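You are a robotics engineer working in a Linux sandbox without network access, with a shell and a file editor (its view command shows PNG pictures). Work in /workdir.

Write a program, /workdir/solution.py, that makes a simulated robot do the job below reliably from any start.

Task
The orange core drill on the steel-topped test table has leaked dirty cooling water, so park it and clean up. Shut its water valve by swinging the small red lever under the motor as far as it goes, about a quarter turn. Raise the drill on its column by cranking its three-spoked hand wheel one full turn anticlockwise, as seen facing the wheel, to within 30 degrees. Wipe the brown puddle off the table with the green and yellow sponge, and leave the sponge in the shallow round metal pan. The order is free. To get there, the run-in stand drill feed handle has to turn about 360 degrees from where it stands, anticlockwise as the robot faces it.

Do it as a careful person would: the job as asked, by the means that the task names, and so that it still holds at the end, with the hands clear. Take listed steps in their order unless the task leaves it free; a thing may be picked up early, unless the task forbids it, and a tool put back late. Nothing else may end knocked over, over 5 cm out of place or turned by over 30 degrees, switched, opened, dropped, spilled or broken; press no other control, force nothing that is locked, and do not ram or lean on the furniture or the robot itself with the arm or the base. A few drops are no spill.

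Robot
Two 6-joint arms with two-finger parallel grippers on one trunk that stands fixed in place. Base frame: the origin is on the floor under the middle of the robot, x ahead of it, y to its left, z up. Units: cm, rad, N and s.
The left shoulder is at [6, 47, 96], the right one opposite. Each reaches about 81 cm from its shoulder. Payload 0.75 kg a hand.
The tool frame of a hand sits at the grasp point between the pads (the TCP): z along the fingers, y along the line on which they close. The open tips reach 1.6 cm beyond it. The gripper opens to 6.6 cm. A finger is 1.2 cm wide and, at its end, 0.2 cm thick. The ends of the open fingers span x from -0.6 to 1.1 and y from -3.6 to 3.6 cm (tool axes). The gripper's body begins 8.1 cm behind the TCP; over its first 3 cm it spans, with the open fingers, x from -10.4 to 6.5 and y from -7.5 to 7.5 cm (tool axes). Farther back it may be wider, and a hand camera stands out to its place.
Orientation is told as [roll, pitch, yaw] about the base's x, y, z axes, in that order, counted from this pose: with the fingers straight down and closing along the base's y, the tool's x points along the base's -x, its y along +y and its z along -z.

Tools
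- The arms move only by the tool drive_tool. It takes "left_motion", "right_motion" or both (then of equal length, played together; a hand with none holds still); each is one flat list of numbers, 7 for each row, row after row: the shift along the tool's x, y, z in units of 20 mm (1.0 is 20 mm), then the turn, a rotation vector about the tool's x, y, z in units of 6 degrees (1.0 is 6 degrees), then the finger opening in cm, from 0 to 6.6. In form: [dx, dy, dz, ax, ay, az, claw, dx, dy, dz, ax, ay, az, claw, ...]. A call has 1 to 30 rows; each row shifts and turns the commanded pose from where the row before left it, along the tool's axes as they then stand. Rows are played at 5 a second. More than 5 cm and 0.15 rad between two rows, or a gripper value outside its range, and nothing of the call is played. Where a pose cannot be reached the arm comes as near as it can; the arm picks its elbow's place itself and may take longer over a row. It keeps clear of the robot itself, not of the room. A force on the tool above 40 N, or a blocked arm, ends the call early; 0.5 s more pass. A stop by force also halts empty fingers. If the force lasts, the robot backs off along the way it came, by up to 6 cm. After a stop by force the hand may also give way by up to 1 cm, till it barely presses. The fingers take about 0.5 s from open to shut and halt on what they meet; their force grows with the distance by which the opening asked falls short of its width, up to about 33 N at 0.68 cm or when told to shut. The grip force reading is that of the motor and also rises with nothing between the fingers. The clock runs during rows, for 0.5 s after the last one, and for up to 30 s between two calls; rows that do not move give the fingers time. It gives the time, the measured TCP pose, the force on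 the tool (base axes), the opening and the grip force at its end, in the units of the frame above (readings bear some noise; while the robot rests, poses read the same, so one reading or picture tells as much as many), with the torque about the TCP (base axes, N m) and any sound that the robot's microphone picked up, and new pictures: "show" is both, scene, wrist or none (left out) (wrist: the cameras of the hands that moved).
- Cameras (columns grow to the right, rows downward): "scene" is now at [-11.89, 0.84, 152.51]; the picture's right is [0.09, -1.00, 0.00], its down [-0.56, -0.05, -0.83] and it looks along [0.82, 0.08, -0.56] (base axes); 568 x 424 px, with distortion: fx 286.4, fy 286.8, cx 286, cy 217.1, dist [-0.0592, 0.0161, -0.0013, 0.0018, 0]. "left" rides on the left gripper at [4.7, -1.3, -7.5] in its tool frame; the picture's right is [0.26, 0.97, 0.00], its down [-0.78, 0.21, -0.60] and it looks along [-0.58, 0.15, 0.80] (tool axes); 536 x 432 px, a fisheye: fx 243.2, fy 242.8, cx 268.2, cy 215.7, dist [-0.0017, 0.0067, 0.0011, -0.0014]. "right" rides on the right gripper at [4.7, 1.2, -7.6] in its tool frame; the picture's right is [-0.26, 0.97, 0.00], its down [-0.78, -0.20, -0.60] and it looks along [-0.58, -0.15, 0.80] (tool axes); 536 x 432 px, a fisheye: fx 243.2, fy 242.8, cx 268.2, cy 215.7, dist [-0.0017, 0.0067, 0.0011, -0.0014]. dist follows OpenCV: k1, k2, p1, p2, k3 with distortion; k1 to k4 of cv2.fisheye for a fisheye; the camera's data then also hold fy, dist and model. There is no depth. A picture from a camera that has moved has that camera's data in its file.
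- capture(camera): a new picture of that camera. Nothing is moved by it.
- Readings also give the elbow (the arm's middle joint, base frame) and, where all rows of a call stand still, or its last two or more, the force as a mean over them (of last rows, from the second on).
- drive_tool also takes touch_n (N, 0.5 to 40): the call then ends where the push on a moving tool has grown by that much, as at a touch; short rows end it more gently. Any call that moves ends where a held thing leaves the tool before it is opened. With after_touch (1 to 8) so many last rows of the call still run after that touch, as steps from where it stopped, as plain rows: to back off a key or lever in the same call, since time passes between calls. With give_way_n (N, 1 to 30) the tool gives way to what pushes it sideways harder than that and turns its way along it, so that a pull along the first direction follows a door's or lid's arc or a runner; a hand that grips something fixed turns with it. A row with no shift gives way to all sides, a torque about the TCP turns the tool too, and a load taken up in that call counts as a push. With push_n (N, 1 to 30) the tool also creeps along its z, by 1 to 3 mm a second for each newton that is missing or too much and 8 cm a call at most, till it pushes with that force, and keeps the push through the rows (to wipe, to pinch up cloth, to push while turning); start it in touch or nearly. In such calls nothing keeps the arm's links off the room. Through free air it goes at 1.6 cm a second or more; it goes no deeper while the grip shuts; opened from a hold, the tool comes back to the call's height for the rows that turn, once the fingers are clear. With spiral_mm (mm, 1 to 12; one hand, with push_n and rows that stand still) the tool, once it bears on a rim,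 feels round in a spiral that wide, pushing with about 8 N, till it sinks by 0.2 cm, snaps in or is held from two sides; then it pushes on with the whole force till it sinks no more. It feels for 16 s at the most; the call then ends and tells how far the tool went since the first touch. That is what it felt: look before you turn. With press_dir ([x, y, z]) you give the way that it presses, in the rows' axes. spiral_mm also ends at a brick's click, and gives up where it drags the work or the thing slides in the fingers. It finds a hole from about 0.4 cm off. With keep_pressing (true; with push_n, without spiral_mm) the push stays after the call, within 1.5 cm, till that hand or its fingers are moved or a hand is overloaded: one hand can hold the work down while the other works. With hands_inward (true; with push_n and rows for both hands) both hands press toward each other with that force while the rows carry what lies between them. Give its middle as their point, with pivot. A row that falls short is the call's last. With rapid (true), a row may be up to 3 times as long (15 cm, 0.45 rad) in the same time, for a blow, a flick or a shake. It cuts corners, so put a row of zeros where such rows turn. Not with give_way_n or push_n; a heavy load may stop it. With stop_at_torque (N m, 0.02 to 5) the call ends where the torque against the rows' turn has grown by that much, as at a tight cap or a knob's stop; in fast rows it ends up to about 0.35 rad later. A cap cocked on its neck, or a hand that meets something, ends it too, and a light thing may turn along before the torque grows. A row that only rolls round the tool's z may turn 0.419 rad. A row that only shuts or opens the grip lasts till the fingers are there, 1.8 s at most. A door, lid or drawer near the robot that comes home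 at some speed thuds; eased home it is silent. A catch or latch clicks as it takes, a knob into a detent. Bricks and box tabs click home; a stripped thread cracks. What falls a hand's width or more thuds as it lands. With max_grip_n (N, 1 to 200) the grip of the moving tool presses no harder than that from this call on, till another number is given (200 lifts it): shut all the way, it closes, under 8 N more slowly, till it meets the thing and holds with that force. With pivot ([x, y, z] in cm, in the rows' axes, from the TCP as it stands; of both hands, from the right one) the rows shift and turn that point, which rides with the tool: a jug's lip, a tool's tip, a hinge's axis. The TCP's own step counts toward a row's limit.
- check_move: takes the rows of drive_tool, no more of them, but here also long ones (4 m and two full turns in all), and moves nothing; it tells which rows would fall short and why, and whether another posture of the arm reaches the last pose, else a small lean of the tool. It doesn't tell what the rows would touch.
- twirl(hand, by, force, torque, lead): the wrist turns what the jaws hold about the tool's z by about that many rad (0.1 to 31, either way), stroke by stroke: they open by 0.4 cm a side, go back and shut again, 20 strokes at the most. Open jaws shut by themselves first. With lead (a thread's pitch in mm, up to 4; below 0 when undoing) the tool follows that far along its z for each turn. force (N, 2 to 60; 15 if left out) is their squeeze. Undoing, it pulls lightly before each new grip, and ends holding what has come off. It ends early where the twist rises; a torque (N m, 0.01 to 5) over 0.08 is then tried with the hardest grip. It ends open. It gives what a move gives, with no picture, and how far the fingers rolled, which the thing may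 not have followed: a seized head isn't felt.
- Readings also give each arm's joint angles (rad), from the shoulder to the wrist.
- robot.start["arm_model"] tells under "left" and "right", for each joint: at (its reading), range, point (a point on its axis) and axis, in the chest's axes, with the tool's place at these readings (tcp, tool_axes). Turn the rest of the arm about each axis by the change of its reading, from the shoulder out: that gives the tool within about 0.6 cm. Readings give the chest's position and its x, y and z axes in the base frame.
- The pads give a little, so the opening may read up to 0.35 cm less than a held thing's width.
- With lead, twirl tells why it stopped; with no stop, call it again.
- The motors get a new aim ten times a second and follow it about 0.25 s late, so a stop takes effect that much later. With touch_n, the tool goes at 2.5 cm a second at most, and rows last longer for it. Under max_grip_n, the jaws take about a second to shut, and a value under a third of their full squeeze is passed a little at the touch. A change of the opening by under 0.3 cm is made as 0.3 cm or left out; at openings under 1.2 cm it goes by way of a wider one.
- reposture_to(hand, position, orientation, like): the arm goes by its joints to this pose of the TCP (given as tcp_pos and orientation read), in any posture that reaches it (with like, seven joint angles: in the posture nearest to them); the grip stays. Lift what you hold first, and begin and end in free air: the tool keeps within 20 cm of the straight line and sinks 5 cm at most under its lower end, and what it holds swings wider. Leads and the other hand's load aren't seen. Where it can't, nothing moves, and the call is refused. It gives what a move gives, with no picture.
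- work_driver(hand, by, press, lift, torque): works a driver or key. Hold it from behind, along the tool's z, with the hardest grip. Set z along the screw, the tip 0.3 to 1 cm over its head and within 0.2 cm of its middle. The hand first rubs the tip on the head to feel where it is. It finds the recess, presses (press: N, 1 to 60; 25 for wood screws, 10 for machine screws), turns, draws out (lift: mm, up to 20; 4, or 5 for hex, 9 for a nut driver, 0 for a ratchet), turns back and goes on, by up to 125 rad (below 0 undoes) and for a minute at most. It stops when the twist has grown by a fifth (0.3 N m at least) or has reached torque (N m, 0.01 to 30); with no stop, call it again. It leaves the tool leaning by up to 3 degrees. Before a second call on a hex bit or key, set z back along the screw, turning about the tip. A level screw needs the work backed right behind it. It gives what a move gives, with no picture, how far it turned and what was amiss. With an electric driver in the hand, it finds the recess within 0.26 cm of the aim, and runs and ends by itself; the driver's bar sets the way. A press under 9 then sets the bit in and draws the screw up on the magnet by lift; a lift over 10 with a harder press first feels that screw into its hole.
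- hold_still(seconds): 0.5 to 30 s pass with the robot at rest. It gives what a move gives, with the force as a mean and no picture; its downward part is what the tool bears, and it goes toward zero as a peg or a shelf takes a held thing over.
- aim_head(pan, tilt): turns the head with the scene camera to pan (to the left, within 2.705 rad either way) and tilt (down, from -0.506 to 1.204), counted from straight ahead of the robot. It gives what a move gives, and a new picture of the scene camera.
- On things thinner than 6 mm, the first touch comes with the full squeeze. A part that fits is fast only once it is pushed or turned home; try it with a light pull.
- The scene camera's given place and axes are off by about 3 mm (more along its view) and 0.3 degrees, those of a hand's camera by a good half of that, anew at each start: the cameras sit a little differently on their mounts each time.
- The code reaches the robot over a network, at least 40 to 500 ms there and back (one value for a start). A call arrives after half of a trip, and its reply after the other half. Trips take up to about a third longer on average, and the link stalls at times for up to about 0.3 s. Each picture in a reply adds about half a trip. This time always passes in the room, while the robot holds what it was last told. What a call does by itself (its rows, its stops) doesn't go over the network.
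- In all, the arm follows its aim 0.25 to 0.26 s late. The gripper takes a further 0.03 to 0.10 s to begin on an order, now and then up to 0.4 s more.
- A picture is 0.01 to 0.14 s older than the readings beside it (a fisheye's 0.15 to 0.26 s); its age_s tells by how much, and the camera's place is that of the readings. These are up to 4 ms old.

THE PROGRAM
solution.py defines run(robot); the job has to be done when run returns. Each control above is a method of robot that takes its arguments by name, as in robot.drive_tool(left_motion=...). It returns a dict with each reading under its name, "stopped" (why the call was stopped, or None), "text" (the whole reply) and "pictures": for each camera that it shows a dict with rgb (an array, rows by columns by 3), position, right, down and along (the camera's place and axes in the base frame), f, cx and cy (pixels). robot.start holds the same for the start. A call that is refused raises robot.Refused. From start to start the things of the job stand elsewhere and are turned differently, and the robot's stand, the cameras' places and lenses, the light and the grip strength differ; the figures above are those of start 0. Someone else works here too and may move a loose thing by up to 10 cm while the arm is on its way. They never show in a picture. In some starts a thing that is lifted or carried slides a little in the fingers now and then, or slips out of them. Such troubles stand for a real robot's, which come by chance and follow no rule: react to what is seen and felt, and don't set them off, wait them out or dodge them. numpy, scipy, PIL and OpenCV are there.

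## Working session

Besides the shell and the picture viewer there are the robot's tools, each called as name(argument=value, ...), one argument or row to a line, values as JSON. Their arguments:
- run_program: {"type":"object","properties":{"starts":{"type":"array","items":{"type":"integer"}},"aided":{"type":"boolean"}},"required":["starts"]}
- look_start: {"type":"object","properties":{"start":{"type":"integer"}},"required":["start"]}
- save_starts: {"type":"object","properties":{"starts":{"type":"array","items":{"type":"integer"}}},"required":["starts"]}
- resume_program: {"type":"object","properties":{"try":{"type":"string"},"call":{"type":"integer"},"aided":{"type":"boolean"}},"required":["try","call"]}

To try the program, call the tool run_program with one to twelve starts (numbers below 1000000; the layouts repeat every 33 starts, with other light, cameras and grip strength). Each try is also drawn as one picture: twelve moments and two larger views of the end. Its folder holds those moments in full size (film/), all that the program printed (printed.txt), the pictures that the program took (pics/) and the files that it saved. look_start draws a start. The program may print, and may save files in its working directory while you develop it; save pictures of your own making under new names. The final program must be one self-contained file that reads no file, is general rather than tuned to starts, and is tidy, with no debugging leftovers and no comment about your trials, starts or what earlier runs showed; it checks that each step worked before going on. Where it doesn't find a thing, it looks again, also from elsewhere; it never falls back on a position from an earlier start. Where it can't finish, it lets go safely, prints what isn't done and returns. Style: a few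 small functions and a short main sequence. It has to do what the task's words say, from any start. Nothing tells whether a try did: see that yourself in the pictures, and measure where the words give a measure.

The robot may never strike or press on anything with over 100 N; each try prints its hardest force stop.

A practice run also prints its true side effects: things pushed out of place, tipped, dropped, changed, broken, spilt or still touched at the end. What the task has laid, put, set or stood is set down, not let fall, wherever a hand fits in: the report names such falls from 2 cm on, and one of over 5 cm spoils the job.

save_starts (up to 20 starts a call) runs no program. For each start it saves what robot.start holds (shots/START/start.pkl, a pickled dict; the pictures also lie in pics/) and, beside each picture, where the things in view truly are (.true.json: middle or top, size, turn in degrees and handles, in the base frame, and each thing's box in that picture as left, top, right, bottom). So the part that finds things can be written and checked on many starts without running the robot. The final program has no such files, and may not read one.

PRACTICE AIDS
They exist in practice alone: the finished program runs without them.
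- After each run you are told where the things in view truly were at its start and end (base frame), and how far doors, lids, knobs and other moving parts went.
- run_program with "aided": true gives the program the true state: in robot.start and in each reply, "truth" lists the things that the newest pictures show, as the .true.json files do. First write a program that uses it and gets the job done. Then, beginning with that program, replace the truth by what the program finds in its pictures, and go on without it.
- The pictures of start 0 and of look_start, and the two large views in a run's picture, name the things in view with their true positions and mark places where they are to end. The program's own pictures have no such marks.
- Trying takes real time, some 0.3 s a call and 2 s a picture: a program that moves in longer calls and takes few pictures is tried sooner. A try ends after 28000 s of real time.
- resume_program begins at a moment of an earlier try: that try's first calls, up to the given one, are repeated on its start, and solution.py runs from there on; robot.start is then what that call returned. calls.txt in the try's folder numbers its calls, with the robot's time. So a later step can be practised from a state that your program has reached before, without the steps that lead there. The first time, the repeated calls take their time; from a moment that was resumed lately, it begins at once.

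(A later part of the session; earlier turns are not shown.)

View /workdir/pics/m.png

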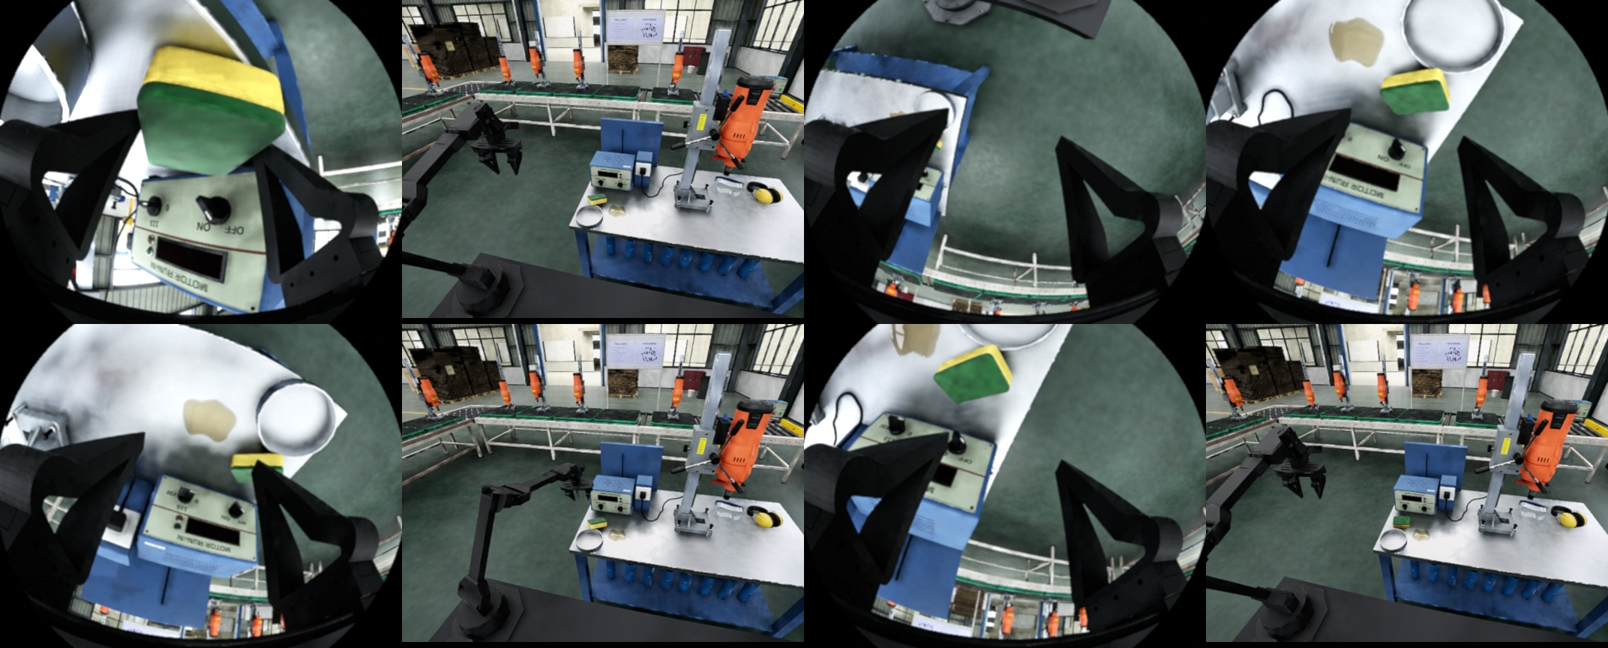

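```bash
cd /workdir; ls; ls src; cat src/p8_clean.py
```

```text
dev
pics
runs
shots
solution.py
solution_062.py
solution_067.py
src
src_027
src_030
src_036
src_041
src_044
src_051
src_053
src_054a
src_062
src_067
src_hook
start0
p1_base.py
p2_arm.py
p3_see.py
p4_drill.py
p5_valve.py
p6_table.py
p7_sponge.py
p8_clean.py
p9_main.py
# ---------------------------------------------------------------- cleaning up

def lookouts(arm):
    """Takes the arm home, then to places over the table, and gives the pictures that can be had from each."""
    for spot in (None, xyz(-14, 50, TOP), xyz(-20, 38, TOP), xyz(-10, 58, TOP)):
        if spot is None:
            arm.go_home()
        else:
            poses = shift(spot) @ pressing(*grid(ALL_ROUND, [0, 15 * DEG, 30 * DEG])) @ shift(xyz(z=-20))
            ease = arm.rate(poses[:, None], arm.bench.solids(), WIDE)
            if ease.max() <= 0:
                continue
            arm.travel(poses[ease.argmax()])
        yield scene_view(arm.robot, arm.bench)
        yield hand_view(arm)


def survey(arm):
    """Finds where the sponge and the pan are now, and the puddle if that has not been seen yet.

    Gives the picture from the lookout that has shown the puddle."""
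    bench, views, missing = arm.bench, [], {"sponge": seen_sponge, "pan": seen_pan}
    for view in lookouts(arm):
        if bench.puddle is None:
            bench.puddle = bench.dirt = seen_puddle(view)
            bench.lookout = len(views)
        views.append(view)
        for name, find in list(missing.items()):
            found = find(view)
            if found is not None:
                setattr(bench, name, found)
                del missing[name]
        if not missing and bench.puddle is not None and len(views) > bench.lookout:
            return views[bench.lookout]
    raise Failed(f"the {' and the '.join(missing) or 'puddle'} could not be found")


def pan_moved(arm):
    """Looks whether the pan has been put elsewhere, and takes note of where."""
    pan = seen_pan(scene_view(arm.robot, arm.bench))
    moved = pan is not None and norm(pan - arm.bench.pan) > 1.5
    if moved:
        arm.bench.pan = pan
    return moved


def approach(arm, sponge, look):
    """Looks from this pose in the sponge's frame, or from higher up, and gives that frame as the hand sees it."""
    for height in (0, 4):
        arm.travel(lifted(sponge @ look, height))
        view = hand_view(arm)
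        seen = seen_sponge(view)
        if seen is not None:
            moved, yaw = place(seen - sponge), wrap(twist(inv(sponge) @ seen)[Z], np.pi)
            if norm(moved) > 4 or abs(yaw) > 20 * DEG:
                break
            with suppress(Failed):
                return fit_sponge(view, shift(moved) @ sponge @ turn(Z, yaw))
    raise Failed("the sponge is not seen where it was")


def nudge(arm):
    """Slides and turns the sponge under the fingertips."""
    frames, press = plan_nudge(arm)
    felt = approach(arm, frames[0], lifted(press @ STAND_OFF, 1))
    path = shift(place(felt - frames[0])) @ frames @ press
    arm.grip(SPREAD)
    arm.move(lifted(path[0], 0.5), 0.4)
    arm.glide(*lifted(path, -1.7), step=0.8)
    arm.move(lifted(arm.pose, 4), 1.0)


def touches_pan(bench):
    return norm((carry(bench.sponge, OUTLINE) - bench.pan)[:, :2], axis=1).min() < PAN_RADIUS + 1.3


def rake(arm):
    """Draws a sponge that may lean on the pan's rim off it, to the side where most of it lies."""
    bench = arm.bench
    out = (place(bench.sponge) - bench.pan) * xyz(1, 1)
    inward, outward = ([3, 3, 1, -1], [8, 2.2, 1, 0.7]), ([1, 1, 7, 13.5], [8, 2.6, 2.6, 1.3])
    radii, heights = inward if norm(out) < PAN_RADIUS else outward
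    line = shift(bench.pan + np.outer(radii, unit(out)) + xyz(z=heights))
    paths = line @ pressing(*grid(ALL_ROUND, [0, 15 * DEG, 30 * DEG]))[:, None]
    path = paths[arm.rate(paths, bench.solids(without=["sponge"]), WIDE, beyond=-2).argmax()]
    arm.travel(path[0])
    arm.grip(2.0)
    for pose in [*path, lifted(path[-1], 5)]:
        arm.move(pose, 0.6)


def check_hold(arm):
    if arm.squeeze < 4.5:
        raise Failed("the sponge is not held")


def stir(arm):
    """Moves the fingertips once round a small circle."""
    circle = shift(1.3 * xyz(np.cos(ALL_ROUND[::4]), np.sin(ALL_ROUND[::4]))) @ arm.pose
    arm.glide(*map(arm.pointing, circle), arm.aim)


def lies_flat(arm, sponge, within):
    """Whether the sponge is seen in this frame, neither lifted nor tilted by more than that."""
    with suppress(Failed):
        off = inv(sponge) @ fit_sponge(hand_view(arm), sponge)
        return norm(twist(off)[:2]) < within and place(off)[Z] < 1.5
    return False


def release(arm, tilt, sponge):
    """Lets go of the sponge. If it stays wedged between the fingers or clings to one, it is put down again."""
    low = arm.pose
    arm.let_go()
    for _ in range(4):
        if lies_flat(arm, sponge, 9 * DEG):
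            return
        arm.grip(SPREAD)
        if arm.squeeze > 2:
            arm.move(low, 0.4, step=0.6)
            arm.let_go()
        else:
            arm.move(sponge @ holding(tilt, -1.2), 0.5, step=0.6)
            stir(arm)
            arm.move(lifted(arm.pose, 4), 1.0)
            arm.grip(WIDE)
    raise Failed("the sponge does not lie flat")


def sink(arm, goal):
    """Steers the corners of the fingertips to their place at this pose."""
    by = place((goal - arm.pose) @ CORNER)
    by -= arm.pose[:3, Z] * min(by @ arm.pose[:3, Z], 0)  # drawing back would bring the joints' backlash into play
    arm.glide(arm.pointing(shift(by) @ arm.pose), step=0.5)


def take(arm, end, tilt):
    """Grips the sponge. The jaws barely span it, and a finger that catches on its edge would roll it over.

    Gives the shift from where things are to where the arm reckons them."""
    sponge = arm.bench.sponge @ turn(Z, end)
    felt = approach(arm, sponge, holding(tilt, 6))
    arm.move(felt @ holding(tilt, 3.5), 0.4)
    for step, height in enumerate([2, 1, 0.35, 0.35, 0.35]):
        sink(arm, felt @ holding(tilt, height))
        felt = fit_sponge(hand_view(arm), felt)
        if step > 1 and abs(place(inv(felt) @ arm.pose @ CORNER)[Y]) < 0.06:
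            break
    sink(arm, felt @ holding(tilt, -1.3))
    if not lies_flat(arm, felt, 2.5 * DEG):
        release(arm, tilt, felt)
        raise Failed("a finger caught on the sponge's edge")
    arm.glide(arm.pointing(felt @ holding(tilt)), step=0.5)
    arm.grip(PINCH)
    check_hold(arm)
    return shift(place(felt - sponge))


def ferry(arm, tilt, error, paths):
    """Carries the held sponge to over the start of the best of these paths, and gives the tool's poses on that path."""
    way, path = plan_ferry(arm, tilt, inv(error) @ arm.pose @ inv(holding(tilt)), paths)
    for pose in error @ way @ holding(tilt):
        if not arm.move(pose, 0.7):
            raise Failed("the sponge could not be carried")
        check_hold(arm)
    return error @ path @ holding(tilt)


def wipe(arm, tilt, error):
    """Rubs the sponge twice round over the dirt, pressed lightly onto the table."""
    for _ in range(3):
        path = ferry(arm, tilt, error, wipes(arm.bench, arm.bench.dirt))
        if not pan_moved(arm):
            break
    arm.move(path[0], 0.5)
    for pose in lifted(np.r_[path, path], -1.3):
        if not arm.glide(pose, step=1.2):
            arm.glide(pose, step=1.2)
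        check_hold(arm)


def over_pan(arm, tilt, error):
    """Carries the sponge over the pan, wherever that is seen now, and gives the tool's pose for laying it in."""
    bench = arm.bench
    for _ in range(5):
        goal = ferry(arm, tilt, error, lays(bench))[0]
        if pan_moved(arm):
            continue
        off = pan_offset(hand_view(arm), bench.pan + place(error))
        if off is None:
            ferry(arm, tilt, error, wipes(bench, bench.puddle))  # out of the way, for a better look
            if not pan_moved(arm):
                return ferry(arm, tilt, error, lays(bench))[0]
        elif norm(off) < 1.2:
            return shift(off) @ goal
        else:
            error = shift(off) @ error
    raise Failed("the pan was not found")


def lay(arm, tilt, goal):
    """Sets the sponge down in the pan. Stirring gets it off the rim and leaves room all round for letting go."""
    arm.move(lifted(goal, 3.5), 0.3)
    arm.move(goal, 0.5)
    sponge = arm.pose @ inv(holding(tilt))
    stir(arm)
    release(arm, tilt, sponge)


def use_sponge(arm, end, tilt):
    """Takes the sponge, wipes until the table is clean and lays the sponge in the pan, or else back on the table."""
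    bench, error = arm.bench, take(arm, end, tilt)
    low = place(arm.pose)[Z]
    try:
        for _ in range(3):
            if bench.dirt is not None:
                wipe(arm, tilt, error)
            goal = over_pan(arm, tilt, error)
            bench.dirt = seen_dirt(scene_view(arm.robot, bench), bench)
            if bench.dirt is None:
                break
    except Failed:
        check_hold(arm)
        with suppress(Failed):
            ferry(arm, tilt, error, wipes(bench, bench.puddle))
        arm.move(lifted(arm.pose, low - place(arm.pose)[Z]))
        release(arm, tilt, arm.pose @ inv(holding(tilt)))
        raise
    lay(arm, tilt, goal)


def clean_up(arm):
    """Looks and acts by turns, till the sponge is seen in the pan and the table clean."""
    bench, laid, mishap = arm.bench, False, None
    for attempt in range(10):
        view = survey(arm)
        if laid and norm((place(bench.sponge) - bench.pan)[:2]) < 3:
            bench.dirt = seen_dirt(view, bench)
            if bench.dirt is None:
                return
        worth, *hold = plan_holds(arm, bench.sponge[None])[0]
        try:
            laid = False
            if mishap and touches_pan(bench):
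                rake(arm)
            elif worth < max(0.35 - 0.08 * attempt, 0.05):
                nudge(arm)
            else:
                use_sponge(arm, *hold)
                laid = True
            mishap = None
        except Failed as failure:
            mishap = failure
        arm.let_go()
    raise Failed(mishap or "the table is not clean, or the sponge not in the pan")
```

```bash
cd /workdir; cat src/p1_base.py; wc -l src/*
```

```text
"""Park the core drill (wheel and valve), wipe up its leak and leave the sponge in the pan.

Units are cm, rad and N. Poses are 4x4 matrices in the bench frame: its origin is on the floor under the
hand wheel's shaft, x runs along that shaft into the bench, y to the left and z up.
"""
from contextlib import suppress

import cv2
import numpy as np
from scipy.ndimage import map_coordinates, maximum_filter1d
from scipy.optimize import least_squares
from scipy.spatial.transform import Rotation

X, Y, Z = 0, 1, 2
DEG = np.pi / 180
inv, norm = np.linalg.inv, np.linalg.norm


class Failed(Exception):
    """A step could not be done."""


# ---------------------------------------------------------------- geometry

def turn(axis, angle):
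    """Rotations about one axis, one for each angle."""
    T = np.tile(np.eye(4), np.shape(angle) + (1, 1))
    i, j = (axis + 1) % 3, (axis + 2) % 3
    T[..., i, i] = T[..., j, j] = np.cos(angle)
    T[..., j, i], T[..., i, j] = np.sin(angle), -np.sin(angle)
    return T


def xyz(x=0.0, y=0.0, z=0.0):
    return np.stack(np.broadcast_arrays(x, y, z), -1).astype(float)


def shift(by):
    T = np.tile(np.eye(4), np.shape(by)[:-1] + (1, 1))
    T[..., :3, 3] = by
    return T


def lifted(poses, height):
    return shift(xyz(z=height)) @ poses


def spin(vector):
    T = np.eye(4)
    T[:3, :3] = Rotation.from_rotvec(vector).as_matrix()
    return T


def twist(T):
    """The rotation vector of a pose."""
    return Rotation.from_matrix(T[..., :3, :3]).as_rotvec()


def angles_of(T):
    """The roll, pitch and yaw of a pose."""
    yaw = np.arctan2(T[Y, X], T[X, X])
    rest = turn(Z, -yaw) @ T
    return [float(a) for a in (np.arctan2(-rest[Y, Z], rest[Y, Y]), np.arctan2(-rest[Z, X], rest[X, X]), yaw)]


def place(T):
    return T[..., :3, 3]


def carry(T, points):
    """Points (n, 3) given in the frames T."""
    return points @ T[..., :3, :3].swapaxes(-1, -2) + T[..., None, :3, 3]


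def unit(vectors):
    return vectors / norm(vectors, axis=-1, keepdims=True)


def frame(origin, z, about_y):
    """Frames with that z axis and a y axis as near the given one as can be."""
    x = unit(np.cross(about_y, z))
    T = shift(origin + 0 * x)
    T[..., :3, :3] = np.stack(np.broadcast_arrays(x, np.cross(unit(z), x), unit(z)), -1)
    return T


def wrap(angle, period):
    return (angle + period / 2) % period - period / 2


def grid(*ranges):
    """All combinations of the values, as one flat array for each range."""
    return [g.ravel() for g in np.meshgrid(*ranges, indexing="ij")]


def between(A, B, step):
    """Poses on the straight way from A to B, about step cm apart."""
    w = twist(inv(A) @ B)
    n = int(max(norm(place(B) - place(A)), 32 * norm(w)) / step) + 1
    return [shift((place(B) - place(A)) * s) @ A @ spin(w * s) for s in np.arange(1, n + 1) / n]


# ---------------------------------------------------------------- the bench and what stands on it

TOP = 72.0
NEAR, FAR, RIGHT, LEFT = -29.7, 32.4, -62.6, 61.4
HUB_Z, RISE = 108.5, 8.8 / (2 * np.pi)
GRIP = shift(xyz(-11.9, 0, 15.5)) @ turn(Y, -12 * DEG)
PIVOT = xyz(-1.6, -8.8, 94.2)
LEVER_OPEN, LEVER_SHUT = 10 * DEG, 90 * DEG
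SPONGE = xyz(9.4, 6.35, 3.2)
PAN_RADIUS, PAN_HEIGHT = 7.0, 3.0

# Solids are boxes (x from, x to, y from, y to, z from, z to) grown by a radius.
FIXTURES = np.array([
    [NEAR, FAR, RIGHT, LEFT, 0, TOP, 0],  # table
    [0, 22, 34, 58.5, TOP, 89.5, 0],  # control box
    [-1.0, 0, 52.1, 52.1, 77.8, 77.8, 1.8],  # power switch
    [-1.0, 0, 40.4, 40.4, 77.8, 77.8, 1.8],  # volts dial
    [3, 16, 24, 32.5, TOP, 93, 0],  # socket and plug
    [24, FAR, 20, 58, TOP, 106, 0],  # back board
    [-2, 25, 10, 31, TOP, 75, 0],  # cord
    [-8, 8, -9.5, 9.5, TOP, 80, 0],  # foot of the stand
    [-3, 3, 1.5, 8.5, TOP, 155, 0],  # column
    [-3, 25, -58, -17, TOP, 82, 0],  # goggles and ear muffs
])
CARRIAGE = np.array([
    [-4.5, 4.5, -6, 13, 99, 119, 0],  # slide and its lock
    [-3, 3, -5, 1, 110, 125, 0],  # switch
    [0, 0, -13.5, -13.5, 103, 126, 7],  # motor
    [0, 0, -13.8, -13.8, 93.3, 97, 3.3],  # neck
    [0, 0, -13.8, -13.8, 86, 91, 1.5],  # spindle
    [-8.5, -4, 0, 0, HUB_Z, HUB_Z, 1.8],  # hub
])
TRUNK = np.array([[-40, 17.5, -60.5, 60.5, 77.3, 83.3, 1], [-14, 6, 42, 52, 83, 91, 1],
                  [-14, 6, -52, -42, 83, 91, 1], [-30, -8, -12, 12, 83, 160, 1]])


def balls(centres, radius):
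    return np.c_[np.repeat(centres, 2, axis=1), np.broadcast_to(radius, len(centres))]


def gap(points, solids):
    """The distance from each point to the nearest solid."""
    beyond = np.maximum(solids[:, 0:6:2] - points[..., None, :], points[..., None, :] - solids[:, 1:6:2])
    return (norm(np.maximum(beyond, 0), axis=-1) + np.minimum(beyond.max(-1), 0) - solids[:, 6]).min(-1)


class Bench:
    """Where the bench stands, how its wheel stood and how far that has been turned, and what lies on it."""

    def __init__(self, pose, mount=np.eye(4)):
        self.pose, self.mount = pose, mount
        self.phase = self.turned = 0.0
        self.spoke_offset = xyz()
        self.pan = self.sponge = self.puddle = self.dirt = None
        self.lookout = 0

    def carriage(self, turned=None):
        return shift(xyz(z=RISE * (self.turned if turned is None else turned)))

    def spoke(self, index, turned):
        """The frame of a spoke's grip: z outward along the spoke, y the way that raises the drill."""
        angle = self.phase + 120 * DEG * index + turned
        return shift(xyz(z=HUB_Z)) @ self.carriage(turned) @ turn(X, -angle) @ GRIP

    def solids(self, turned=None, without=()):
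        turned = self.turned if turned is None else turned
        found = [FIXTURES, CARRIAGE + RISE * turned * np.array([0, 0, 0, 0, 1, 1, 0])]
        along = np.array([-11.5, -9, -6.5, -4.5, -2.5, -0.5, 1.7])
        found += [balls(carry(self.spoke(i, turned), xyz(z=along)), 1.2) for i in range(3) if i not in without]
        if self.pan is not None and "pan" not in without:
            round_ = np.arange(0, 360, 18) * DEG
            found.append(balls(self.pan + xyz(PAN_RADIUS * np.cos(round_), PAN_RADIUS * np.sin(round_), 2.4), 0.7))
        if self.sponge is not None and "sponge" not in without:
            found.append(balls(carry(self.sponge, xyz(*grid([-3, 0, 3], [-1.5, 1.5]))), 1.7))
        return np.vstack(found)


  179 src/p1_base.py
  262 src/p2_arm.py
  147 src/p3_see.py
  121 src/p4_drill.py
   83 src/p5_valve.py
   88 src/p6_table.py
  114 src/p7_sponge.py
  255 src/p8_clean.py
   53 src/p9_main.py
 1302 total
```

```bash
cd /workdir; cat src/p2_arm.py; cat src/p9_main.py; grep -n "PINCH" src/*
```

```text
# ---------------------------------------------------------------- arms

ELBOW, FOREARM, HAND = xyz(6, 0, 30), 30.0, 20.0
LOW = np.array([-175, -104, 2, -175, -105, -175]) * DEG
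HIGH = np.array([175, 70, 178, 175, 126, 175]) * DEG
STIFFNESS = np.array([190, 160, 260, 70, 120, 50]) * 100.0
LAG_UP, LAG_DOWN = np.array([[0.1, -0.5, 0.25, 0, 0, 0], [-0.15, -1.7, -0.6, 0, 0, 0]]) * DEG
SWEEP = np.array([60, 60, 45, 15, 20, 10])
UPPER_ARM = np.array([[0, 0, 0, 0, 0, 18, 5.2]])
RANDOM = np.random.default_rng(0)
WIDE = 6.6
TIP = shift(xyz(0.25, 0, 1.6))
BACK, STAND_OFF, REACH = shift(xyz(z=[-7, -5, HAND]))


def links(q):
    """The frames of the upper arm, the forearm and the tool, seen from the shoulder."""
    upper = turn(Z, q[..., 0]) @ turn(Y, q[..., 1])
    fore = upper @ shift(ELBOW) @ turn(Y, q[..., 2])
    wrist = fore @ shift(xyz(z=FOREARM)) @ turn(Z, q[..., 3]) @ turn(Y, q[..., 4]) @ turn(Z, q[..., 5])
    return upper, fore, wrist @ shift(xyz(z=HAND))


def slack(q):
    """How far postures keep from the joints' ends, a stretched elbow, a straight wrist and the waist's axis."""
    ends = np.minimum(q - LOW - np.array([0, 0, 30, 0, 0, 0]) * DEG, HIGH - q).min(-1)
    outreach = norm(place(links(q)[2] @ inv(REACH))[..., :2], axis=-1)
    return np.nan_to_num(np.min([ends, np.abs(q[..., 4]) - 8 * DEG, outreach * 1.5 * DEG], 0), nan=-1.0)


def wrist_swing(pose, goal):
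    """The step that takes a tool from its pose to the goal's place by swinging the hand about the wrist."""
    reach = place(REACH @ inv(pose) @ goal)
    return inv(REACH) @ spin(np.cross([0, 0, 1], unit(reach))) @ shift(xyz(z=norm(reach)))


def find_way(start, goal, free_share):
    """Postures from start to goal, found by growing a tree at random from each till they meet; None if they don't."""
    def grow(tree, target):
        branch = tree[norm((np.array([branch[-1] for branch in tree]) - target) * SWEEP, axis=1).argmin()]
        share = free_share(branch[-1], target)
        tip = target if share == 1 else branch[-1] + 0.7 * share * (target - branch[-1])
        if share > 0 and (slack(tip) > 4 * DEG or tip is start or tip is goal):
            tree.append(branch + [tip])

    trees = [[start]], [[goal]]
    for _ in range(800):
        small, large = sorted(trees, key=len)
        grow(large, small[-1][-1])
        if large[-1][-1] is small[-1][-1]:
            return trees[0][-1] + trees[1][-1][-2::-1]
        via = small[RANDOM.integers(len(small))][-1] + RANDOM.uniform(0.1, 0.9) * RANDOM.normal(size=6)
        grow(small, np.clip(via, LOW + 8 * DEG, HIGH - 8 * DEG))
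    return None


def shortened(way, free_share):
    """The way with its corners cut, from either end in turn."""
    for _ in range(4):
        spots = [q for leg in zip(way, way[1:]) for q in np.linspace(*leg, 5)[1:]]
        spots = [q for q in spots[:-1] if slack(q) > 4 * DEG] + way[-1:]
        way = way[:1]
        while spots:
            k = next((k for k in range(len(spots) - 1, 0, -1) if free_share(way[-1], spots[k]) == 1), 0)
            way, spots = way + [spots[k]], spots[k + 1:]
        way.reverse()
    return way


def hand_balls(opening, side):
    """Balls (x, y, z, radius) that cover a hand, in its tool frame."""
    z = np.array([1.1, 0, -1.3, -2.8, -4.5, -6.5])
    thick = np.minimum(0.2 + 0.5 * (1.6 - z), 4)
    fingers = [np.c_[xyz(0.25, s * (opening + thick) / 2, z), np.maximum(thick / 2, 0.5)] for s in (-1, 1)]
    rail = [[0, y, -9.8, 2.2] for y in (-5.8, -3, 0, 3, 5.8)]
    rest = [[4.7, -1.3 * side, -8.3, 2.1], [-8, 0, -10.7, 3.0], [-4.5, 0, -12.5, 2.2],
            [0, 0, -13, 3.3], [0, 0, -16.5, 3.3], [0, 0, -20, 3.3]]
    return np.vstack(fingers + [rail, rest])


class Arm:
    """One arm: its kinematics, its clearance from the bench, and the pose that it was last told."""

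    def __init__(self, robot, bench, name):
        self.robot, self.bench, self.name = robot, bench, name
        self.side = 1 if name == "left" else -1
        self.signs = np.array([-self.side, 1, 1, -self.side, 1, -self.side])
        shoulder = np.add(robot.start["chest position"], robot.start["arm_model"][name]["point"][1])
        self.shoulder = inv(bench.pose) @ shift(shoulder)
        self.claw, self.balked = WIDE, np.empty((0, 6))
        self.read(robot.start)
        self.aim, self.home = self.pose, self.q
        self.mount = fit_mount(robot.start["pictures"][name], bench.pose @ self.pose, self.side)

    def read(self, reply):
        tilt = Rotation.from_euler("xyz", reply[self.name + "_orientation"]).as_rotvec()
        self.pose = inv(self.bench.pose) @ shift(reply[self.name + "_tcp_pos"]) @ spin(tilt) @ turn(Y, np.pi)
        self.q = np.delete(reply[self.name + "_joint angles"], 2) * self.signs
        self.opening, self.squeeze = reply[self.name + "_opening"], reply[self.name + "_grip_force"]
        self.stopped = reply["stopped"] or ("out of reach" if "out of reach" in reply["text"] else None)

    def tool(self, q):
        return self.shoulder @ links(q)[2]

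    def joints(self, poses, way=None):
        """Joint angles for tool poses, the wrist bent that way (1, -1 or as now); NaN where out of reach."""
        way = way or np.copysign(1, self.q[4])
        T = inv(self.shoulder) @ poses
        x, y, z = np.moveaxis(place(T) - HAND * T[..., :3, Z], -1, 0)
        upper, offset = norm(ELBOW), np.arctan2(ELBOW[X], ELBOW[Z])
        cosine = (x * x + y * y + z * z - upper ** 2 - FOREARM ** 2) / (2 * upper * FOREARM)
        bend = np.arccos(np.where(np.abs(cosine) <= 1, cosine, np.nan))
        waist = np.arctan2(y, x)
        lean = np.arctan2(np.hypot(x, y), z) - np.arctan2(FOREARM * np.sin(bend), upper + FOREARM * np.cos(bend))
        W = way * turn(Y, -lean - bend) @ turn(Z, -waist) @ T
        wrist = way * np.arccos(np.clip(way * W[..., 2, 2], -1, 1))
        return np.stack([waist, lean - offset, bend + offset, np.arctan2(W[..., 1, 2], W[..., 0, 2]),
                         wrist, np.arctan2(W[..., 2, 1], -W[..., 2, 0])], -1)

    def straining(self, pose, force):
        """The aim that makes the soft joints push with this force while the tool is held at the pose."""
        q = self.joints(pose)
        levers = (place(self.tool(q + 1e-4 * np.eye(6))) - place(self.tool(q))) / 1e-4
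        return self.tool(q + levers @ force / STIFFNESS)

    def clearance(self, q, solids, opening, beyond=2.0):
        """The room round the arm in each posture; what lies beyond that depth in the tool may touch."""
        upper, fore, tool = (self.shoulder @ T for T in links(q))
        hand = hand_balls(opening, self.side)
        hand = hand[hand[:, Z] < beyond]
        points = np.concatenate([carry(upper, xyz([0, 0, 0, 6], 0, [18, 24, 30, 30])),
                                 carry(fore, xyz(z=[5, 10, 15, 20, 25])), carry(tool, hand[:, :3])], -2)
        radii = np.r_[np.full(9, 3.8), hand[:, 3]]
        own = np.minimum(gap(carry(self.bench.pose, points), TRUNK), norm(points - place(self.shoulder), axis=-1) - 6)
        folded = gap(carry(inv(upper) @ tool, hand[:, :3]), UPPER_ARM) - hand[:, 3]
        return np.minimum((np.minimum(gap(points, solids), own) - radii).min(-1), folded.min(-1))

    def ease(self, paths, way=None):
        """The postures along each path of poses, and the least slack on it.

        That is below 0 where the path cannot be followed, or passes a posture that the arm has failed to get to."""
        q = self.joints(paths, way)
        smooth = np.abs(np.diff(q, axis=-2)).max((-1, -2), initial=0) < 60 * DEG
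        balked = (np.abs(q[..., None, :5] - self.balked[:, :5]) < 4 * DEG).all(-1).any((-1, -2))
        return q, np.where(smooth & ~balked, slack(q).min(-1), -1.0)

    def rate(self, paths, solids, opening, beyond=2.0, way=None):
        """How freely each path can be followed: 1 with ease and room to spare, 0 or less not at all."""
        q, spare = self.ease(paths, way)
        room = np.full(len(paths), -1.0)
        for k in np.flatnonzero(spare > 0):
            room[k] = self.clearance(q[k], solids, opening, beyond).min()
        margins = np.clip([spare / (25 * DEG), room / 2.5], -1, 1)
        return margins.min(0) * (0.8 + 0.2 * margins.max(0))

    def route(self, goal):
        """The postures on a way to the goal that keeps clear of all; near its ends, as clear as those are."""
        def free_share(a, b):
            q = np.linspace(a, b, int(np.abs(b - a) @ SWEEP / 2.5) + 2)[1:]
            wanted = [spare - 0.3 + 0.15 * norm(place(self.tool(q)) - end, axis=-1) for end, spare in ends]
            clear = self.clearance(q, solids, self.claw) >= np.minimum(room, np.minimum(*wanted))
            return np.cumprod(clear).mean()

        solids = self.bench.solids()
        ends = [(place(self.tool(q)), self.clearance(q, solids, self.claw)) for q in (self.q, goal)]
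        for room in (3.5, 2.8, 2.1, 1.4):
            way = find_way(self.q, goal, free_share)
            if way is not None:
                return shortened(way, free_share)
        raise Failed(f"no free way for the {self.name} arm")

    def play(self, poses, claw=None, **options):
        """Drives the tool through the poses, one row each. Tells whether it ran without a stop."""
        self.claw = self.claw if claw is None else claw
        for first in range(0, len(poses), 30):
            aims = np.array([self.aim, *poses[first:first + 30]])
            steps = inv(aims[:-1]) @ aims[1:]
            rows = np.c_[place(steps) / 2, twist(steps) / (6 * DEG), np.full(len(steps), self.claw)]
            self.read(self.robot.drive_tool(**{self.name + "_motion": rows.ravel().tolist()}, **options))
            self.aim = self.pose if self.stopped else aims[-1]
            if self.stopped:
                return False
        return True

    def glide(self, *goals, step=1.5, **options):
        """Straight moves from one pose to the next."""
        if not np.isfinite(goals).all():
            raise Failed(f"out of the {self.name} arm's reach")
        legs = zip((self.aim,) + goals, goals)
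        return self.play([pose for a, b in legs for pose in between(a, b, step)], **options)

    def grip(self, claw):
        self.play([self.aim] * 3, claw)

    def pointing(self, goal):
        """The aim that brings the tool to the goal's place by the wrist."""
        return self.aim @ wrist_swing(self.pose, goal)

    def lag_toward(self, target):
        """How far the aim has to lead each joint, against its sag and friction, on the way to a posture."""
        lag, miss = np.nan_to_num(self.joints(self.aim) - self.q), target - self.q
        lag = np.where(miss > 0.2 * DEG, np.maximum(lag, LAG_UP), lag)
        return np.where(miss < -0.2 * DEG, np.minimum(lag, LAG_DOWN), lag)

    def move(self, goal, within=0.3, step=1.2):
        """Brings the tool itself, rather than its aim, to the goal."""
        target = self.joints(goal)
        for _ in range(6):
            off, askew = place(inv(self.pose) @ goal), np.abs(target - self.q)[3:].max() > 8 * DEG
            if norm(off) < within and not askew:
                return True
            sideways = abs(off[Z]) < within and norm(off) < 1 and not askew
            aim = self.pointing(goal) if sideways else self.tool(target + self.lag_toward(target))
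            if not norm(place(aim) - place(goal)) < 5 or not (self.glide(aim, step=step) or "held" in self.stopped):
                break
        return norm(place(goal) - place(self.pose)) < 2 * within

    def swing(self, q):
        """Goes to a posture nearby, by the joints or else by rows along the same way. Tells whether it got there."""
        goal = self.bench.pose @ self.tool(q) @ turn(Y, -np.pi)
        try:
            self.read(self.robot.reposture_to(hand=self.name, like=np.insert(q * self.signs, 2, 0).tolist(),
                                              position=place(goal).tolist(), orientation=angles_of(goal)))
            self.aim = self.pose if self.stopped else self.tool(q)
        except self.robot.Refused:
            self.glide(*self.tool(np.linspace(self.q, q, 12)[1:]))
        return not self.stopped and np.abs(self.q - q).max() < 15 * DEG

    def travel(self, goal, way=None):
        """Goes through free air to a pose."""
        target = self.joints(goal, way)
        if not slack(target) > -5 * DEG:
            raise Failed(f"out of the {self.name} arm's reach")
        for stride in (30, 22, 15, 10):
            vias, stops = self.route(target), []
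            for a, b in zip(vias, vias[1:]):
                leg = np.linspace(a, b, int(norm((b - a) * SWEEP) / stride) + 2)[1:-1]
                stops += [*leg[np.abs(leg[:, 4]) > 15 * DEG], b]
            if all(map(self.swing, stops)):
                return
        self.balked = np.vstack([self.balked, target])
        raise Failed(f"the {self.name} arm did not get where it was sent")

    def let_go(self):
        """Opens the fingers and draws them clear: straight up from the table, else back the way they point."""
        if place(self.pose)[Z] < TOP + 8:
            up = self.joints(lifted(self.pose, [0.3, 5]))
            eased, clear = self.tool(up + self.lag_toward(up[1]))
            self.glide(eased, step=0.6)  # the hand drifts as the joints reverse: let that be over before it opens
            self.grip(WIDE)
            self.glide(clear, step=0.5)
        else:
            self.grip(WIDE)
            if self.clearance(self.q, self.bench.solids(), WIDE) < 0.5:
                self.move(self.pose @ STAND_OFF, 0.8)

    def go_home(self):
        """Goes back to the first posture, leaning back from it where that would be close to the wheel."""
        rests = self.home - np.outer([0, 15, 30], [0, 1, 0, 0, 0, 0]) * DEG
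        rest = rests[np.minimum(self.clearance(rests, self.bench.solids(), WIDE), 6).argmax()]
        if np.abs(self.q - rest).max() > 5 * DEG:
            self.travel(self.tool(rest), 1)
# ---------------------------------------------------------------- the job

def scene_pictures(robot):
    yield robot.start["pictures"]["scene"]
    for pan in (0.0, 0.4, -0.4, 0.8, -0.8):
        yield robot.aim_head(pan=pan, tilt=0.6)["pictures"]["scene"]


def find_bench(robot):
    """The bench with its hand wheel, looked for with the head turned other ways if they are not seen at first."""
    for picture in scene_pictures(robot):
        bench = fit_bench(picture)
        view = bench and View(picture, bench.pose, bench.mount)
        phase = bench and seen_turn(view, bench, 60 * DEG)
        if phase is not None:
            bench.phase = phase
            bench.puddle = bench.dirt = seen_puddle(view)
            return bench
    return None


def nearest(arms, x, y):
    return min(arms, key=lambda arm: norm(place(arm.shoulder)[:2] - [x, y]))


def carry_out(step, arm):
    """Does one step; where it fails, lets go and tries once more. Gives what was amiss in the end, if anything."""
    for _ in range(2):
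        try:
            return step(arm)
        except (Failed, arm.robot.Refused) as failure:
            amiss = failure
        with suppress(Failed, arm.robot.Refused):
            arm.let_go()
    return amiss


def run(robot):
    bench = find_bench(robot)
    if bench is None:
        print("NOT DONE: nothing of the job, as the table with the drill was not found.")
        return
    arms = [Arm(robot, bench, name) for name in ("left", "right")]
    at_drill, at_puddle = nearest(arms, -25, 0), nearest(arms, -15, 50)
    steps = [("raise the drill", raise_drill, at_drill),
             ("shut the water valve", shut_valve, at_drill),
             ("take the hand clear of the drill", Arm.go_home, at_drill),
             ("wipe up and leave the sponge in the pan", clean_up, at_puddle),
             ("take the hand clear of the table", Arm.go_home, at_puddle),
             ("raise the drill", raise_drill, at_drill),  # only a look, unless the wheel has run back
             ("take the hand clear of the drill", Arm.go_home, at_drill)]
    for what, amiss in {what: carry_out(step, arm) for what, step, arm in steps}.items():
        print(f"NOT DONE: could not {what}: {amiss}." if amiss else f"Done: {what}.")
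src/p7_sponge.py:3:PINCH, SPREAD, CARRY, DEPTH = 3.6, 4.0, 4.6, 2.45
src/p7_sponge.py:60:    ease = arm.rate(paths @ holding(tilt), arm.bench.solids(without=["sponge"]), PINCH, beyond=-2)
src/p8_clean.py:154:    arm.grip(PINCH)
```

```bash
cd /workdir; cat src/p7_sponge.py; ls runs | tail -15; cat dev/mk.py; cat dev/brief.sh
```

```text
# ---------------------------------------------------------------- planning the work with the sponge

PINCH, SPREAD, CARRY, DEPTH = 3.6, 4.0, 4.6, 2.45
CORNER = shift(xyz(0.85, 0, 1.6))
ALL_ROUND = np.arange(0, 360, 10) * DEG
OUTLINE = xyz(*grid(np.linspace(-4.6, 4.6, 5), np.linspace(-3.1, 3.1, 4)), 1.2)


def holding(tilt, height=-DEPTH):
    """The poses, in the sponge's frame, of a tool on its way to hold it: the fingertips that high over its top."""
    back = shift(xyz(z=-np.add(height, DEPTH) / np.cos(tilt)))
    return shift(xyz(-0.3, 0, SPONGE[Z] / 2 - DEPTH)) @ turn(Y, np.pi - tilt) @ inv(CORNER) @ back


def pressing(yaw, tilt):
    """The poses of a tool whose fingertips rest on the sponge's top, in the sponge's frame."""
    return turn(Z, yaw) @ shift(xyz(0.5, 0, SPONGE[Z] / 2)) @ turn(Y, np.pi - tilt) @ inv(TIP)


def sponge_room(bench, paths):
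    """The least room round the sponge on each path of frames."""
    points = carry(paths, OUTLINE)
    room = np.minimum(gap(points, bench.solids(without=["sponge"])), gap(carry(bench.pose, points), TRUNK) + 1)
    return room.min((-1, -2))


def wipes(bench, stain):
    """Paths of a sponge that goes sideways over the near part of the stain and back over the far part.

    Their corners are drawn in where they would meet the pan."""
    paths = []
    for facing in turn(Z, ALL_ROUND):
        seen, pan = carry(inv(facing), stain), carry(inv(facing), bench.pan[None])
        (near, right, _), (far, left, _) = seen.min(0) + xyz(3.0, -0.5), seen.max(0) - xyz(3.0, -0.5)
        corners = xyz([near, near, far, far], [right, left, left, right], TOP + SPONGE[Z] / 2)
        apart = np.copysign(np.maximum(np.abs(corners - pan) - SPONGE / 2, 0.01), corners - pan) * xyz(1, 1)
        corners += unit(apart) * np.clip(PAN_RADIUS - norm(apart, axis=1, keepdims=True), 0, 2.5)
        paths.append(facing @ shift(corners))
    return np.array(paths)


def lays(bench):
    """Paths, of one frame each, of a sponge that lies in the pan: in its middle, unless the trunk overhangs that."""
    offsets = xyz(*grid([-1.1, 0, 1.1], [-1.1, 0, 1.1]))
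    room = np.minimum(gap(carry(bench.pose, bench.pan + offsets + xyz(z=6)), TRUNK), 4.5)
    spot = bench.pan + offsets[np.argmax(room - 0.1 * norm(offsets, axis=1))]
    return shift(spot + xyz(z=SPONGE[Z] / 2 + 0.3)) @ turn(Z, ALL_ROUND[:, None])


def ferrying(start, goals, bow):
    """The frames of a sponge on a bowed way to over each goal, just high enough to pass the pan's rim."""
    share = np.linspace(1, 0, 5)[:, None]
    back, yaw = (place(start) - place(goals))[:, None] * xyz(1, 1), twist(inv(goals) @ start)[:, Z, None]
    by = back * share + np.cross([0, 0, bow], back) * np.sin(np.pi * share)
    return lifted(shift(by) @ goals[:, None] @ turn(Z, yaw * share.T), CARRY)


def rate_held(arm, tilt, paths):
    """How freely the held sponge can follow each path."""
    ease = arm.rate(paths @ holding(tilt), arm.bench.solids(without=["sponge"]), PINCH, beyond=-2)
    return ease + 0.05 * np.minimum(sponge_room(arm.bench, paths), 0)


def rate_onward(arm, tilt, paths, later=1.0):
    """For each heading of the held sponge: the worth of the best of these paths that it is readily turned to."""
    return maximum_filter1d(np.minimum(rate_held(arm, tilt, paths), later), 13, mode="wrap")


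def plan_ferry(arm, tilt, start, paths):
    """The way there and the frames of the best of these paths, from which the pan can still be reached."""
    enough, plans = np.minimum(3 * rate_onward(arm, tilt, lays(arm.bench)), 0.7), []
    for bow in (0, -0.35, 0.35):
        ways = ferrying(start, paths[:, 0], bow)
        worth = np.minimum(rate_held(arm, tilt, np.concatenate([ways, paths], 1)), enough)
        worth -= 0.1 * norm(twist(inv(start) @ paths[:, 0]), axis=1) + 0.15 * abs(bow)
        plans += zip(worth, ways, paths)
    return max(plans, key=lambda plan: plan[0])[1:]


def plan_holds(arm, sponges):
    """For each frame of the sponge: the worth, the end and the tilt of the best way to take it."""
    bench, plans = arm.bench, []
    onward = shift((bench.puddle.mean(0) - place(sponges))[:, None] * xyz(1, 1) * xyz(*[[0, 0, 0.2, 0.4]] * 3))
    free = (sponge_room(bench, lifted(onward @ sponges[:, None], [2, CARRY, CARRY, CARRY])) + 0.5) / 2
    for tilt in np.arange(15, 36, 5) * DEG:
        rest = rate_onward(arm, tilt, wipes(bench, bench.puddle), rate_onward(arm, tilt, lays(bench)))
        for end in (0, np.pi):
            paths = sponges[:, None] @ turn(Z, end) @ holding(tilt, [6, 2, -DEPTH])
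            pick = np.minimum(arm.rate(paths, bench.solids(without=["sponge"]), WIDE, beyond=-2), free)
            later = np.interp(twist(sponges)[:, Z] + end, ALL_ROUND, rest, period=2 * np.pi)
            worth = 0.8 * np.minimum(pick, 3 * later) + 0.2 * np.minimum(pick, later)
            plans.append(np.broadcast_arrays(worth, end, tilt))
    plans = np.array(plans)
    return plans[plans[:, 0].argmax(0), :, np.arange(len(sponges))]


def plan_nudge(arm):
    """The frames in which the sponge is slid and turned to where it is easier to take, and the tool's pose on it."""
    bench = arm.bench
    x, y, yaw = grid([-2.5, -1.2, 0, 1.2], np.arange(-9, 4, 3), np.arange(-75, 76, 15) * DEG)
    shifts = shift(xyz(x, y)[:, None] * np.array([0, 0.4, 0.7, 0.9, 1])[:, None])
    paths = shifts @ bench.sponge @ turn(Z, yaw[:, None] * np.array([0, 0.1, 0.4, 0.7, 1]))
    clear = sponge_room(bench, paths) > min(0.3, sponge_room(bench, bench.sponge[None]) - 0.1)
    clear &= place(paths)[:, -1, Y] < max(LEFT - 4, place(bench.sponge)[Y] + 0.1)
    paths, effort = paths[clear], norm([2 * x, y, 4 * yaw], axis=0)[clear]
    worth = np.clip(plan_holds(arm, paths[:, -1])[:, 0], 0, 0.65)
    worth -= 0.012 * effort + 0.03 * (worth < 0.2) * norm(place(paths[:, -1]) - bench.puddle.mean(0), axis=1)
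    presses = pressing(*grid(ALL_ROUND, [25 * DEG, 35 * DEG, 45 * DEG]))
    for k in np.argsort(-worth)[:40]:
        poses = np.concatenate([paths[k, :1] @ presses[:, None] @ STAND_OFF, paths[k] @ presses[:, None]], 1)
        ease = arm.rate(poses, bench.solids(without=["sponge"]), SPREAD, beyond=-1)
        if ease.max() > 0.1:
            return paths[k], presses[ease.argmax()]
    raise Failed("the sponge is out of reach")
067_start551
067_start556
067_start567
068_start518
068_start519
068_start520
068_start521
068_start522
068_start524
068_start525
068_start526
068_start527
068_start528
068_start529
068_start548
"""mk.py main.py [run call]...: builds solution.py from the parts, the dev log and a main; with runs and calls, embeds those moments' states."""
import sys,glob,pickle,numpy as np
src='\n\n\n'.join(open(f).read().strip() for f in sorted(glob.glob('/workdir/src/p*.py')))+'\n'
if sys.argv[1]=='final':
    open('/workdir/solution.py','w').write(src); sys.exit()
src+='\n'+open('/workdir/dev/devlog.py').read()
states=[]
for run,call in zip(sys.argv[2::2],sys.argv[3::2]):
    d=glob.glob(f'/workdir/runs/{run}')[0]
    t=float([l for l in open(d+'/calls.txt') if l.split()[0]==call][0].split()[1])
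    L=[e for e in pickle.load(open(d+'/log.pkl','rb')) if e['r']['clock']<=t+.051];e=L[-1]
    mounts={}
    for f in sorted(glob.glob(d+'/view_*.pkl')):
        v=pickle.load(open(f,'rb'))
        if v.get('mount') is not None: mounts['left' if np.dot(v['p']['right'],(v['state']['pose']@v['pose'])[:3,0])>0 else 'right']=v['mount'].tolist()
    states.append(dict(t=t,mounts=mounts,state={k:(v.tolist() if hasattr(v,'tolist') else v) for k,v in e['state'].items()},
        aims={x['h']:(x['pose'] if x['r']['stopped'] else x['aim']).tolist() for x in L},claws={x['h']:x.get('claw',0) for x in L}))
if states: src+=f'''
def resumed(robot):
    S=min({states},key=lambda s:abs(s['t']-robot.start['clock']))
    robot.start.setdefault('arm_model',{{'left':{{'point':[0,[6,47,0]]}},'right':{{'point':[0,[6,-47,0]]}}}})
    bench=Bench(np.eye(4))
    for k,v in S['state'].items(): setattr(bench,k,np.array(v) if isinstance(v,list) else v)
    global fit_mount
    robot.start['pictures']=dict(left='left',right='right');fit_mount=lambda n,*a:np.array(S['mounts'].get(n,np.eye(4)))
    arms=[Arm(robot,bench,n) for n in('left','right')]
    for a in arms:
        a.home=np.array([0,-.336,1.585,0,1.9,0]);a.aim=np.array(S['aims'].get(a.name,a.aim));a.claw=S['claws'].get(a.name,WIDE)
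    return bench,arms
'''
if sys.argv[1]!='-': src+=open('/workdir/dev/'+sys.argv[1]).read()
open('/workdir/solution.py','w').write(src)
#!/bin/bash
# brief.sh glob: one line of notable events per run
for r in /workdir/runs/$1; do echo "${r##*/}: $(grep -E "REFUSED|Trying|NOT|FAILED (use|nudge)|plan_nudge|pan_offset|pan_moved True|> hold|seen_dirt [0-9]|lies_flat False .9|seen_turn None|seen_lever None|STOP short" $r/log.txt | sed -E 's/^ *> //; s/.*(r|l) ([a-z_]+)<.*STOP short/short(\2)/; s/ *REFUSED.*/REFUSED/; s/ end [0-9]+ tilt [0-9]+//; s/seen_dirt ([0-9]+).*/dirt \1/; s/plan_nudge.*/nudge/; s/pan_offset/pan/; s/ +/ /g' | cut -c1-90 | tr '\n' ';')"; done
```

```bash
cd /workdir; grep -n "FAILED\|not held" runs/068_start522/log.txt | head; n=$(grep -n "not held" runs/068_start522/log.txt | head -1 | cut -d: -f1); sed -n "$((n-14)),$((n+12))p" runs/068_start522/log.txt | cut -c1-220
```

```text
125:   FAILED use_sponge the sponge is not held
161.8 l sink<take<use_spon n1 [-11.7  57.8  77.1] lag [ 0.6 -0.2  0.7] F [-11   2   8] op 6.6/0 [ -5  50  75 -40  39  83]  
      view 16 left hand_view<take<use_sponge<clean_up<carry_out 
   > fit_sponge [ 0.  0. -0.] [0.1 0.  0. ]
163.2 l sink<take<use_spon n1 [-11.6  57.7  77.1] lag [ 0.4 -0.2  0.6] F [-9  2  6] op 6.6/0 [ -5  50  75 -40  39  84]  
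      view 17 left hand_view<take<use_sponge<clean_up<carry_out 
   > fit_sponge [-0.  0.  0.] [-0.  -0.1 -0. ]
165.4 l sink<take<use_spon n5 [-11.3  57.   75.2] lag [ 0.6 -0.3  0.7] F [-17   2   7] op 6.6/0 [ -6  53  72 -40  39  83]  
      view 18 left hand_view<lies_flat<take<use_sponge 
   > fit_sponge [ 0.1 -0.1  0. ] [-0.3  0.3 -0.4]
   > lies_flat True (2)
167.2 l take<use_sponge    n3 [-10.9  56.3  74.1] lag [ 0.8 -0.3  0.8] F [-17   3   8] op 6.6/0 [ -7  55  70 -40  38  82]  
169.3 l grip<take<use_spon n3 [-10.6  56.1  74.2] lag [ 0.5 -0.1  0.6] F [ 5  0 -1] op 3.7/8 [ -7  55  70 -41  38  83]  STOP 3 : the held thing left the tool; the commanded pose is now the m
171.4 l move<ferry<wipe    n6 [-10.5  56.1  78.6] lag [0.7 0.1 2.2] F [  0  -1 -10] op 3.7/8 [ -6  52  68 -41  45  80]  
173.4 l move<ferry<wipe    n6 [-13.5  51.5  78.8] lag [ 0.5 -0.3  1.7] F [21 -3 -9] op 5.0/4 [-12  47  77 -42  38  76]  
   FAILED use_sponge the sponge is not held
174.6 l let_go<clean_up<ca n2 [-13.4  51.3  79.3] lag [ 0.6 -0.3  1.9] F [ 2  0 -9] op 3.7/8 [-12  47  77 -42  38  75]  
176.2 l grip<let_go<clean_ n3 [-13.2  51.3  79.6] lag [ 0.5 -0.2  1.6] F [19 -3 -8] op 6.6/0 [-12  46  77 -42  38  76]  
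179.0 l let_go<clean_up<ca n10 [-13.4  51.3  84.1] lag [ 0.4 -0.2  1.8] F [ 0 -1 -9] op 6.6/0 [-12  41  77 -38  42  70]  
180.5 l travel<go_home<loo n1 [-20.2  56.6  95.2] lag [-0.1  0.1  2.2] F [18 -5 -2] op 6.6/0 [ -8  24  82 -25  63  47]  
181.9 l travel<go_home<loo n1 [-30.6  64.1 106.7] lag [-0.6  0.2  1.3] F [15 -2  4] op 6.6/0 [ -4   3  86 -13  86  24]  
183.3 l travel<go_home<loo n1 [-44.7  71.1 115.2] lag [-0.6  0.2  0.6] F [12 -1  6] op 6.6/0 [  0 -18  91   0 109   0]  
      view 19 scene scene_view<lookouts<survey<clean_up<carry_out 
   > seen_sponge None
   > seen_pan [-22.5  52.9  72. ]
      view 20 left hand_view<lookouts<survey<clean_up<carry_out 
   > seen_sponge None
185.9 l travel<lookouts<su n1 [-34.   66.8 110.1] lag [ 0.4 -0.2  0.4] F [-12   2  -7] op 6.6/0 [-8 -2 84  2 95 -8]  
```

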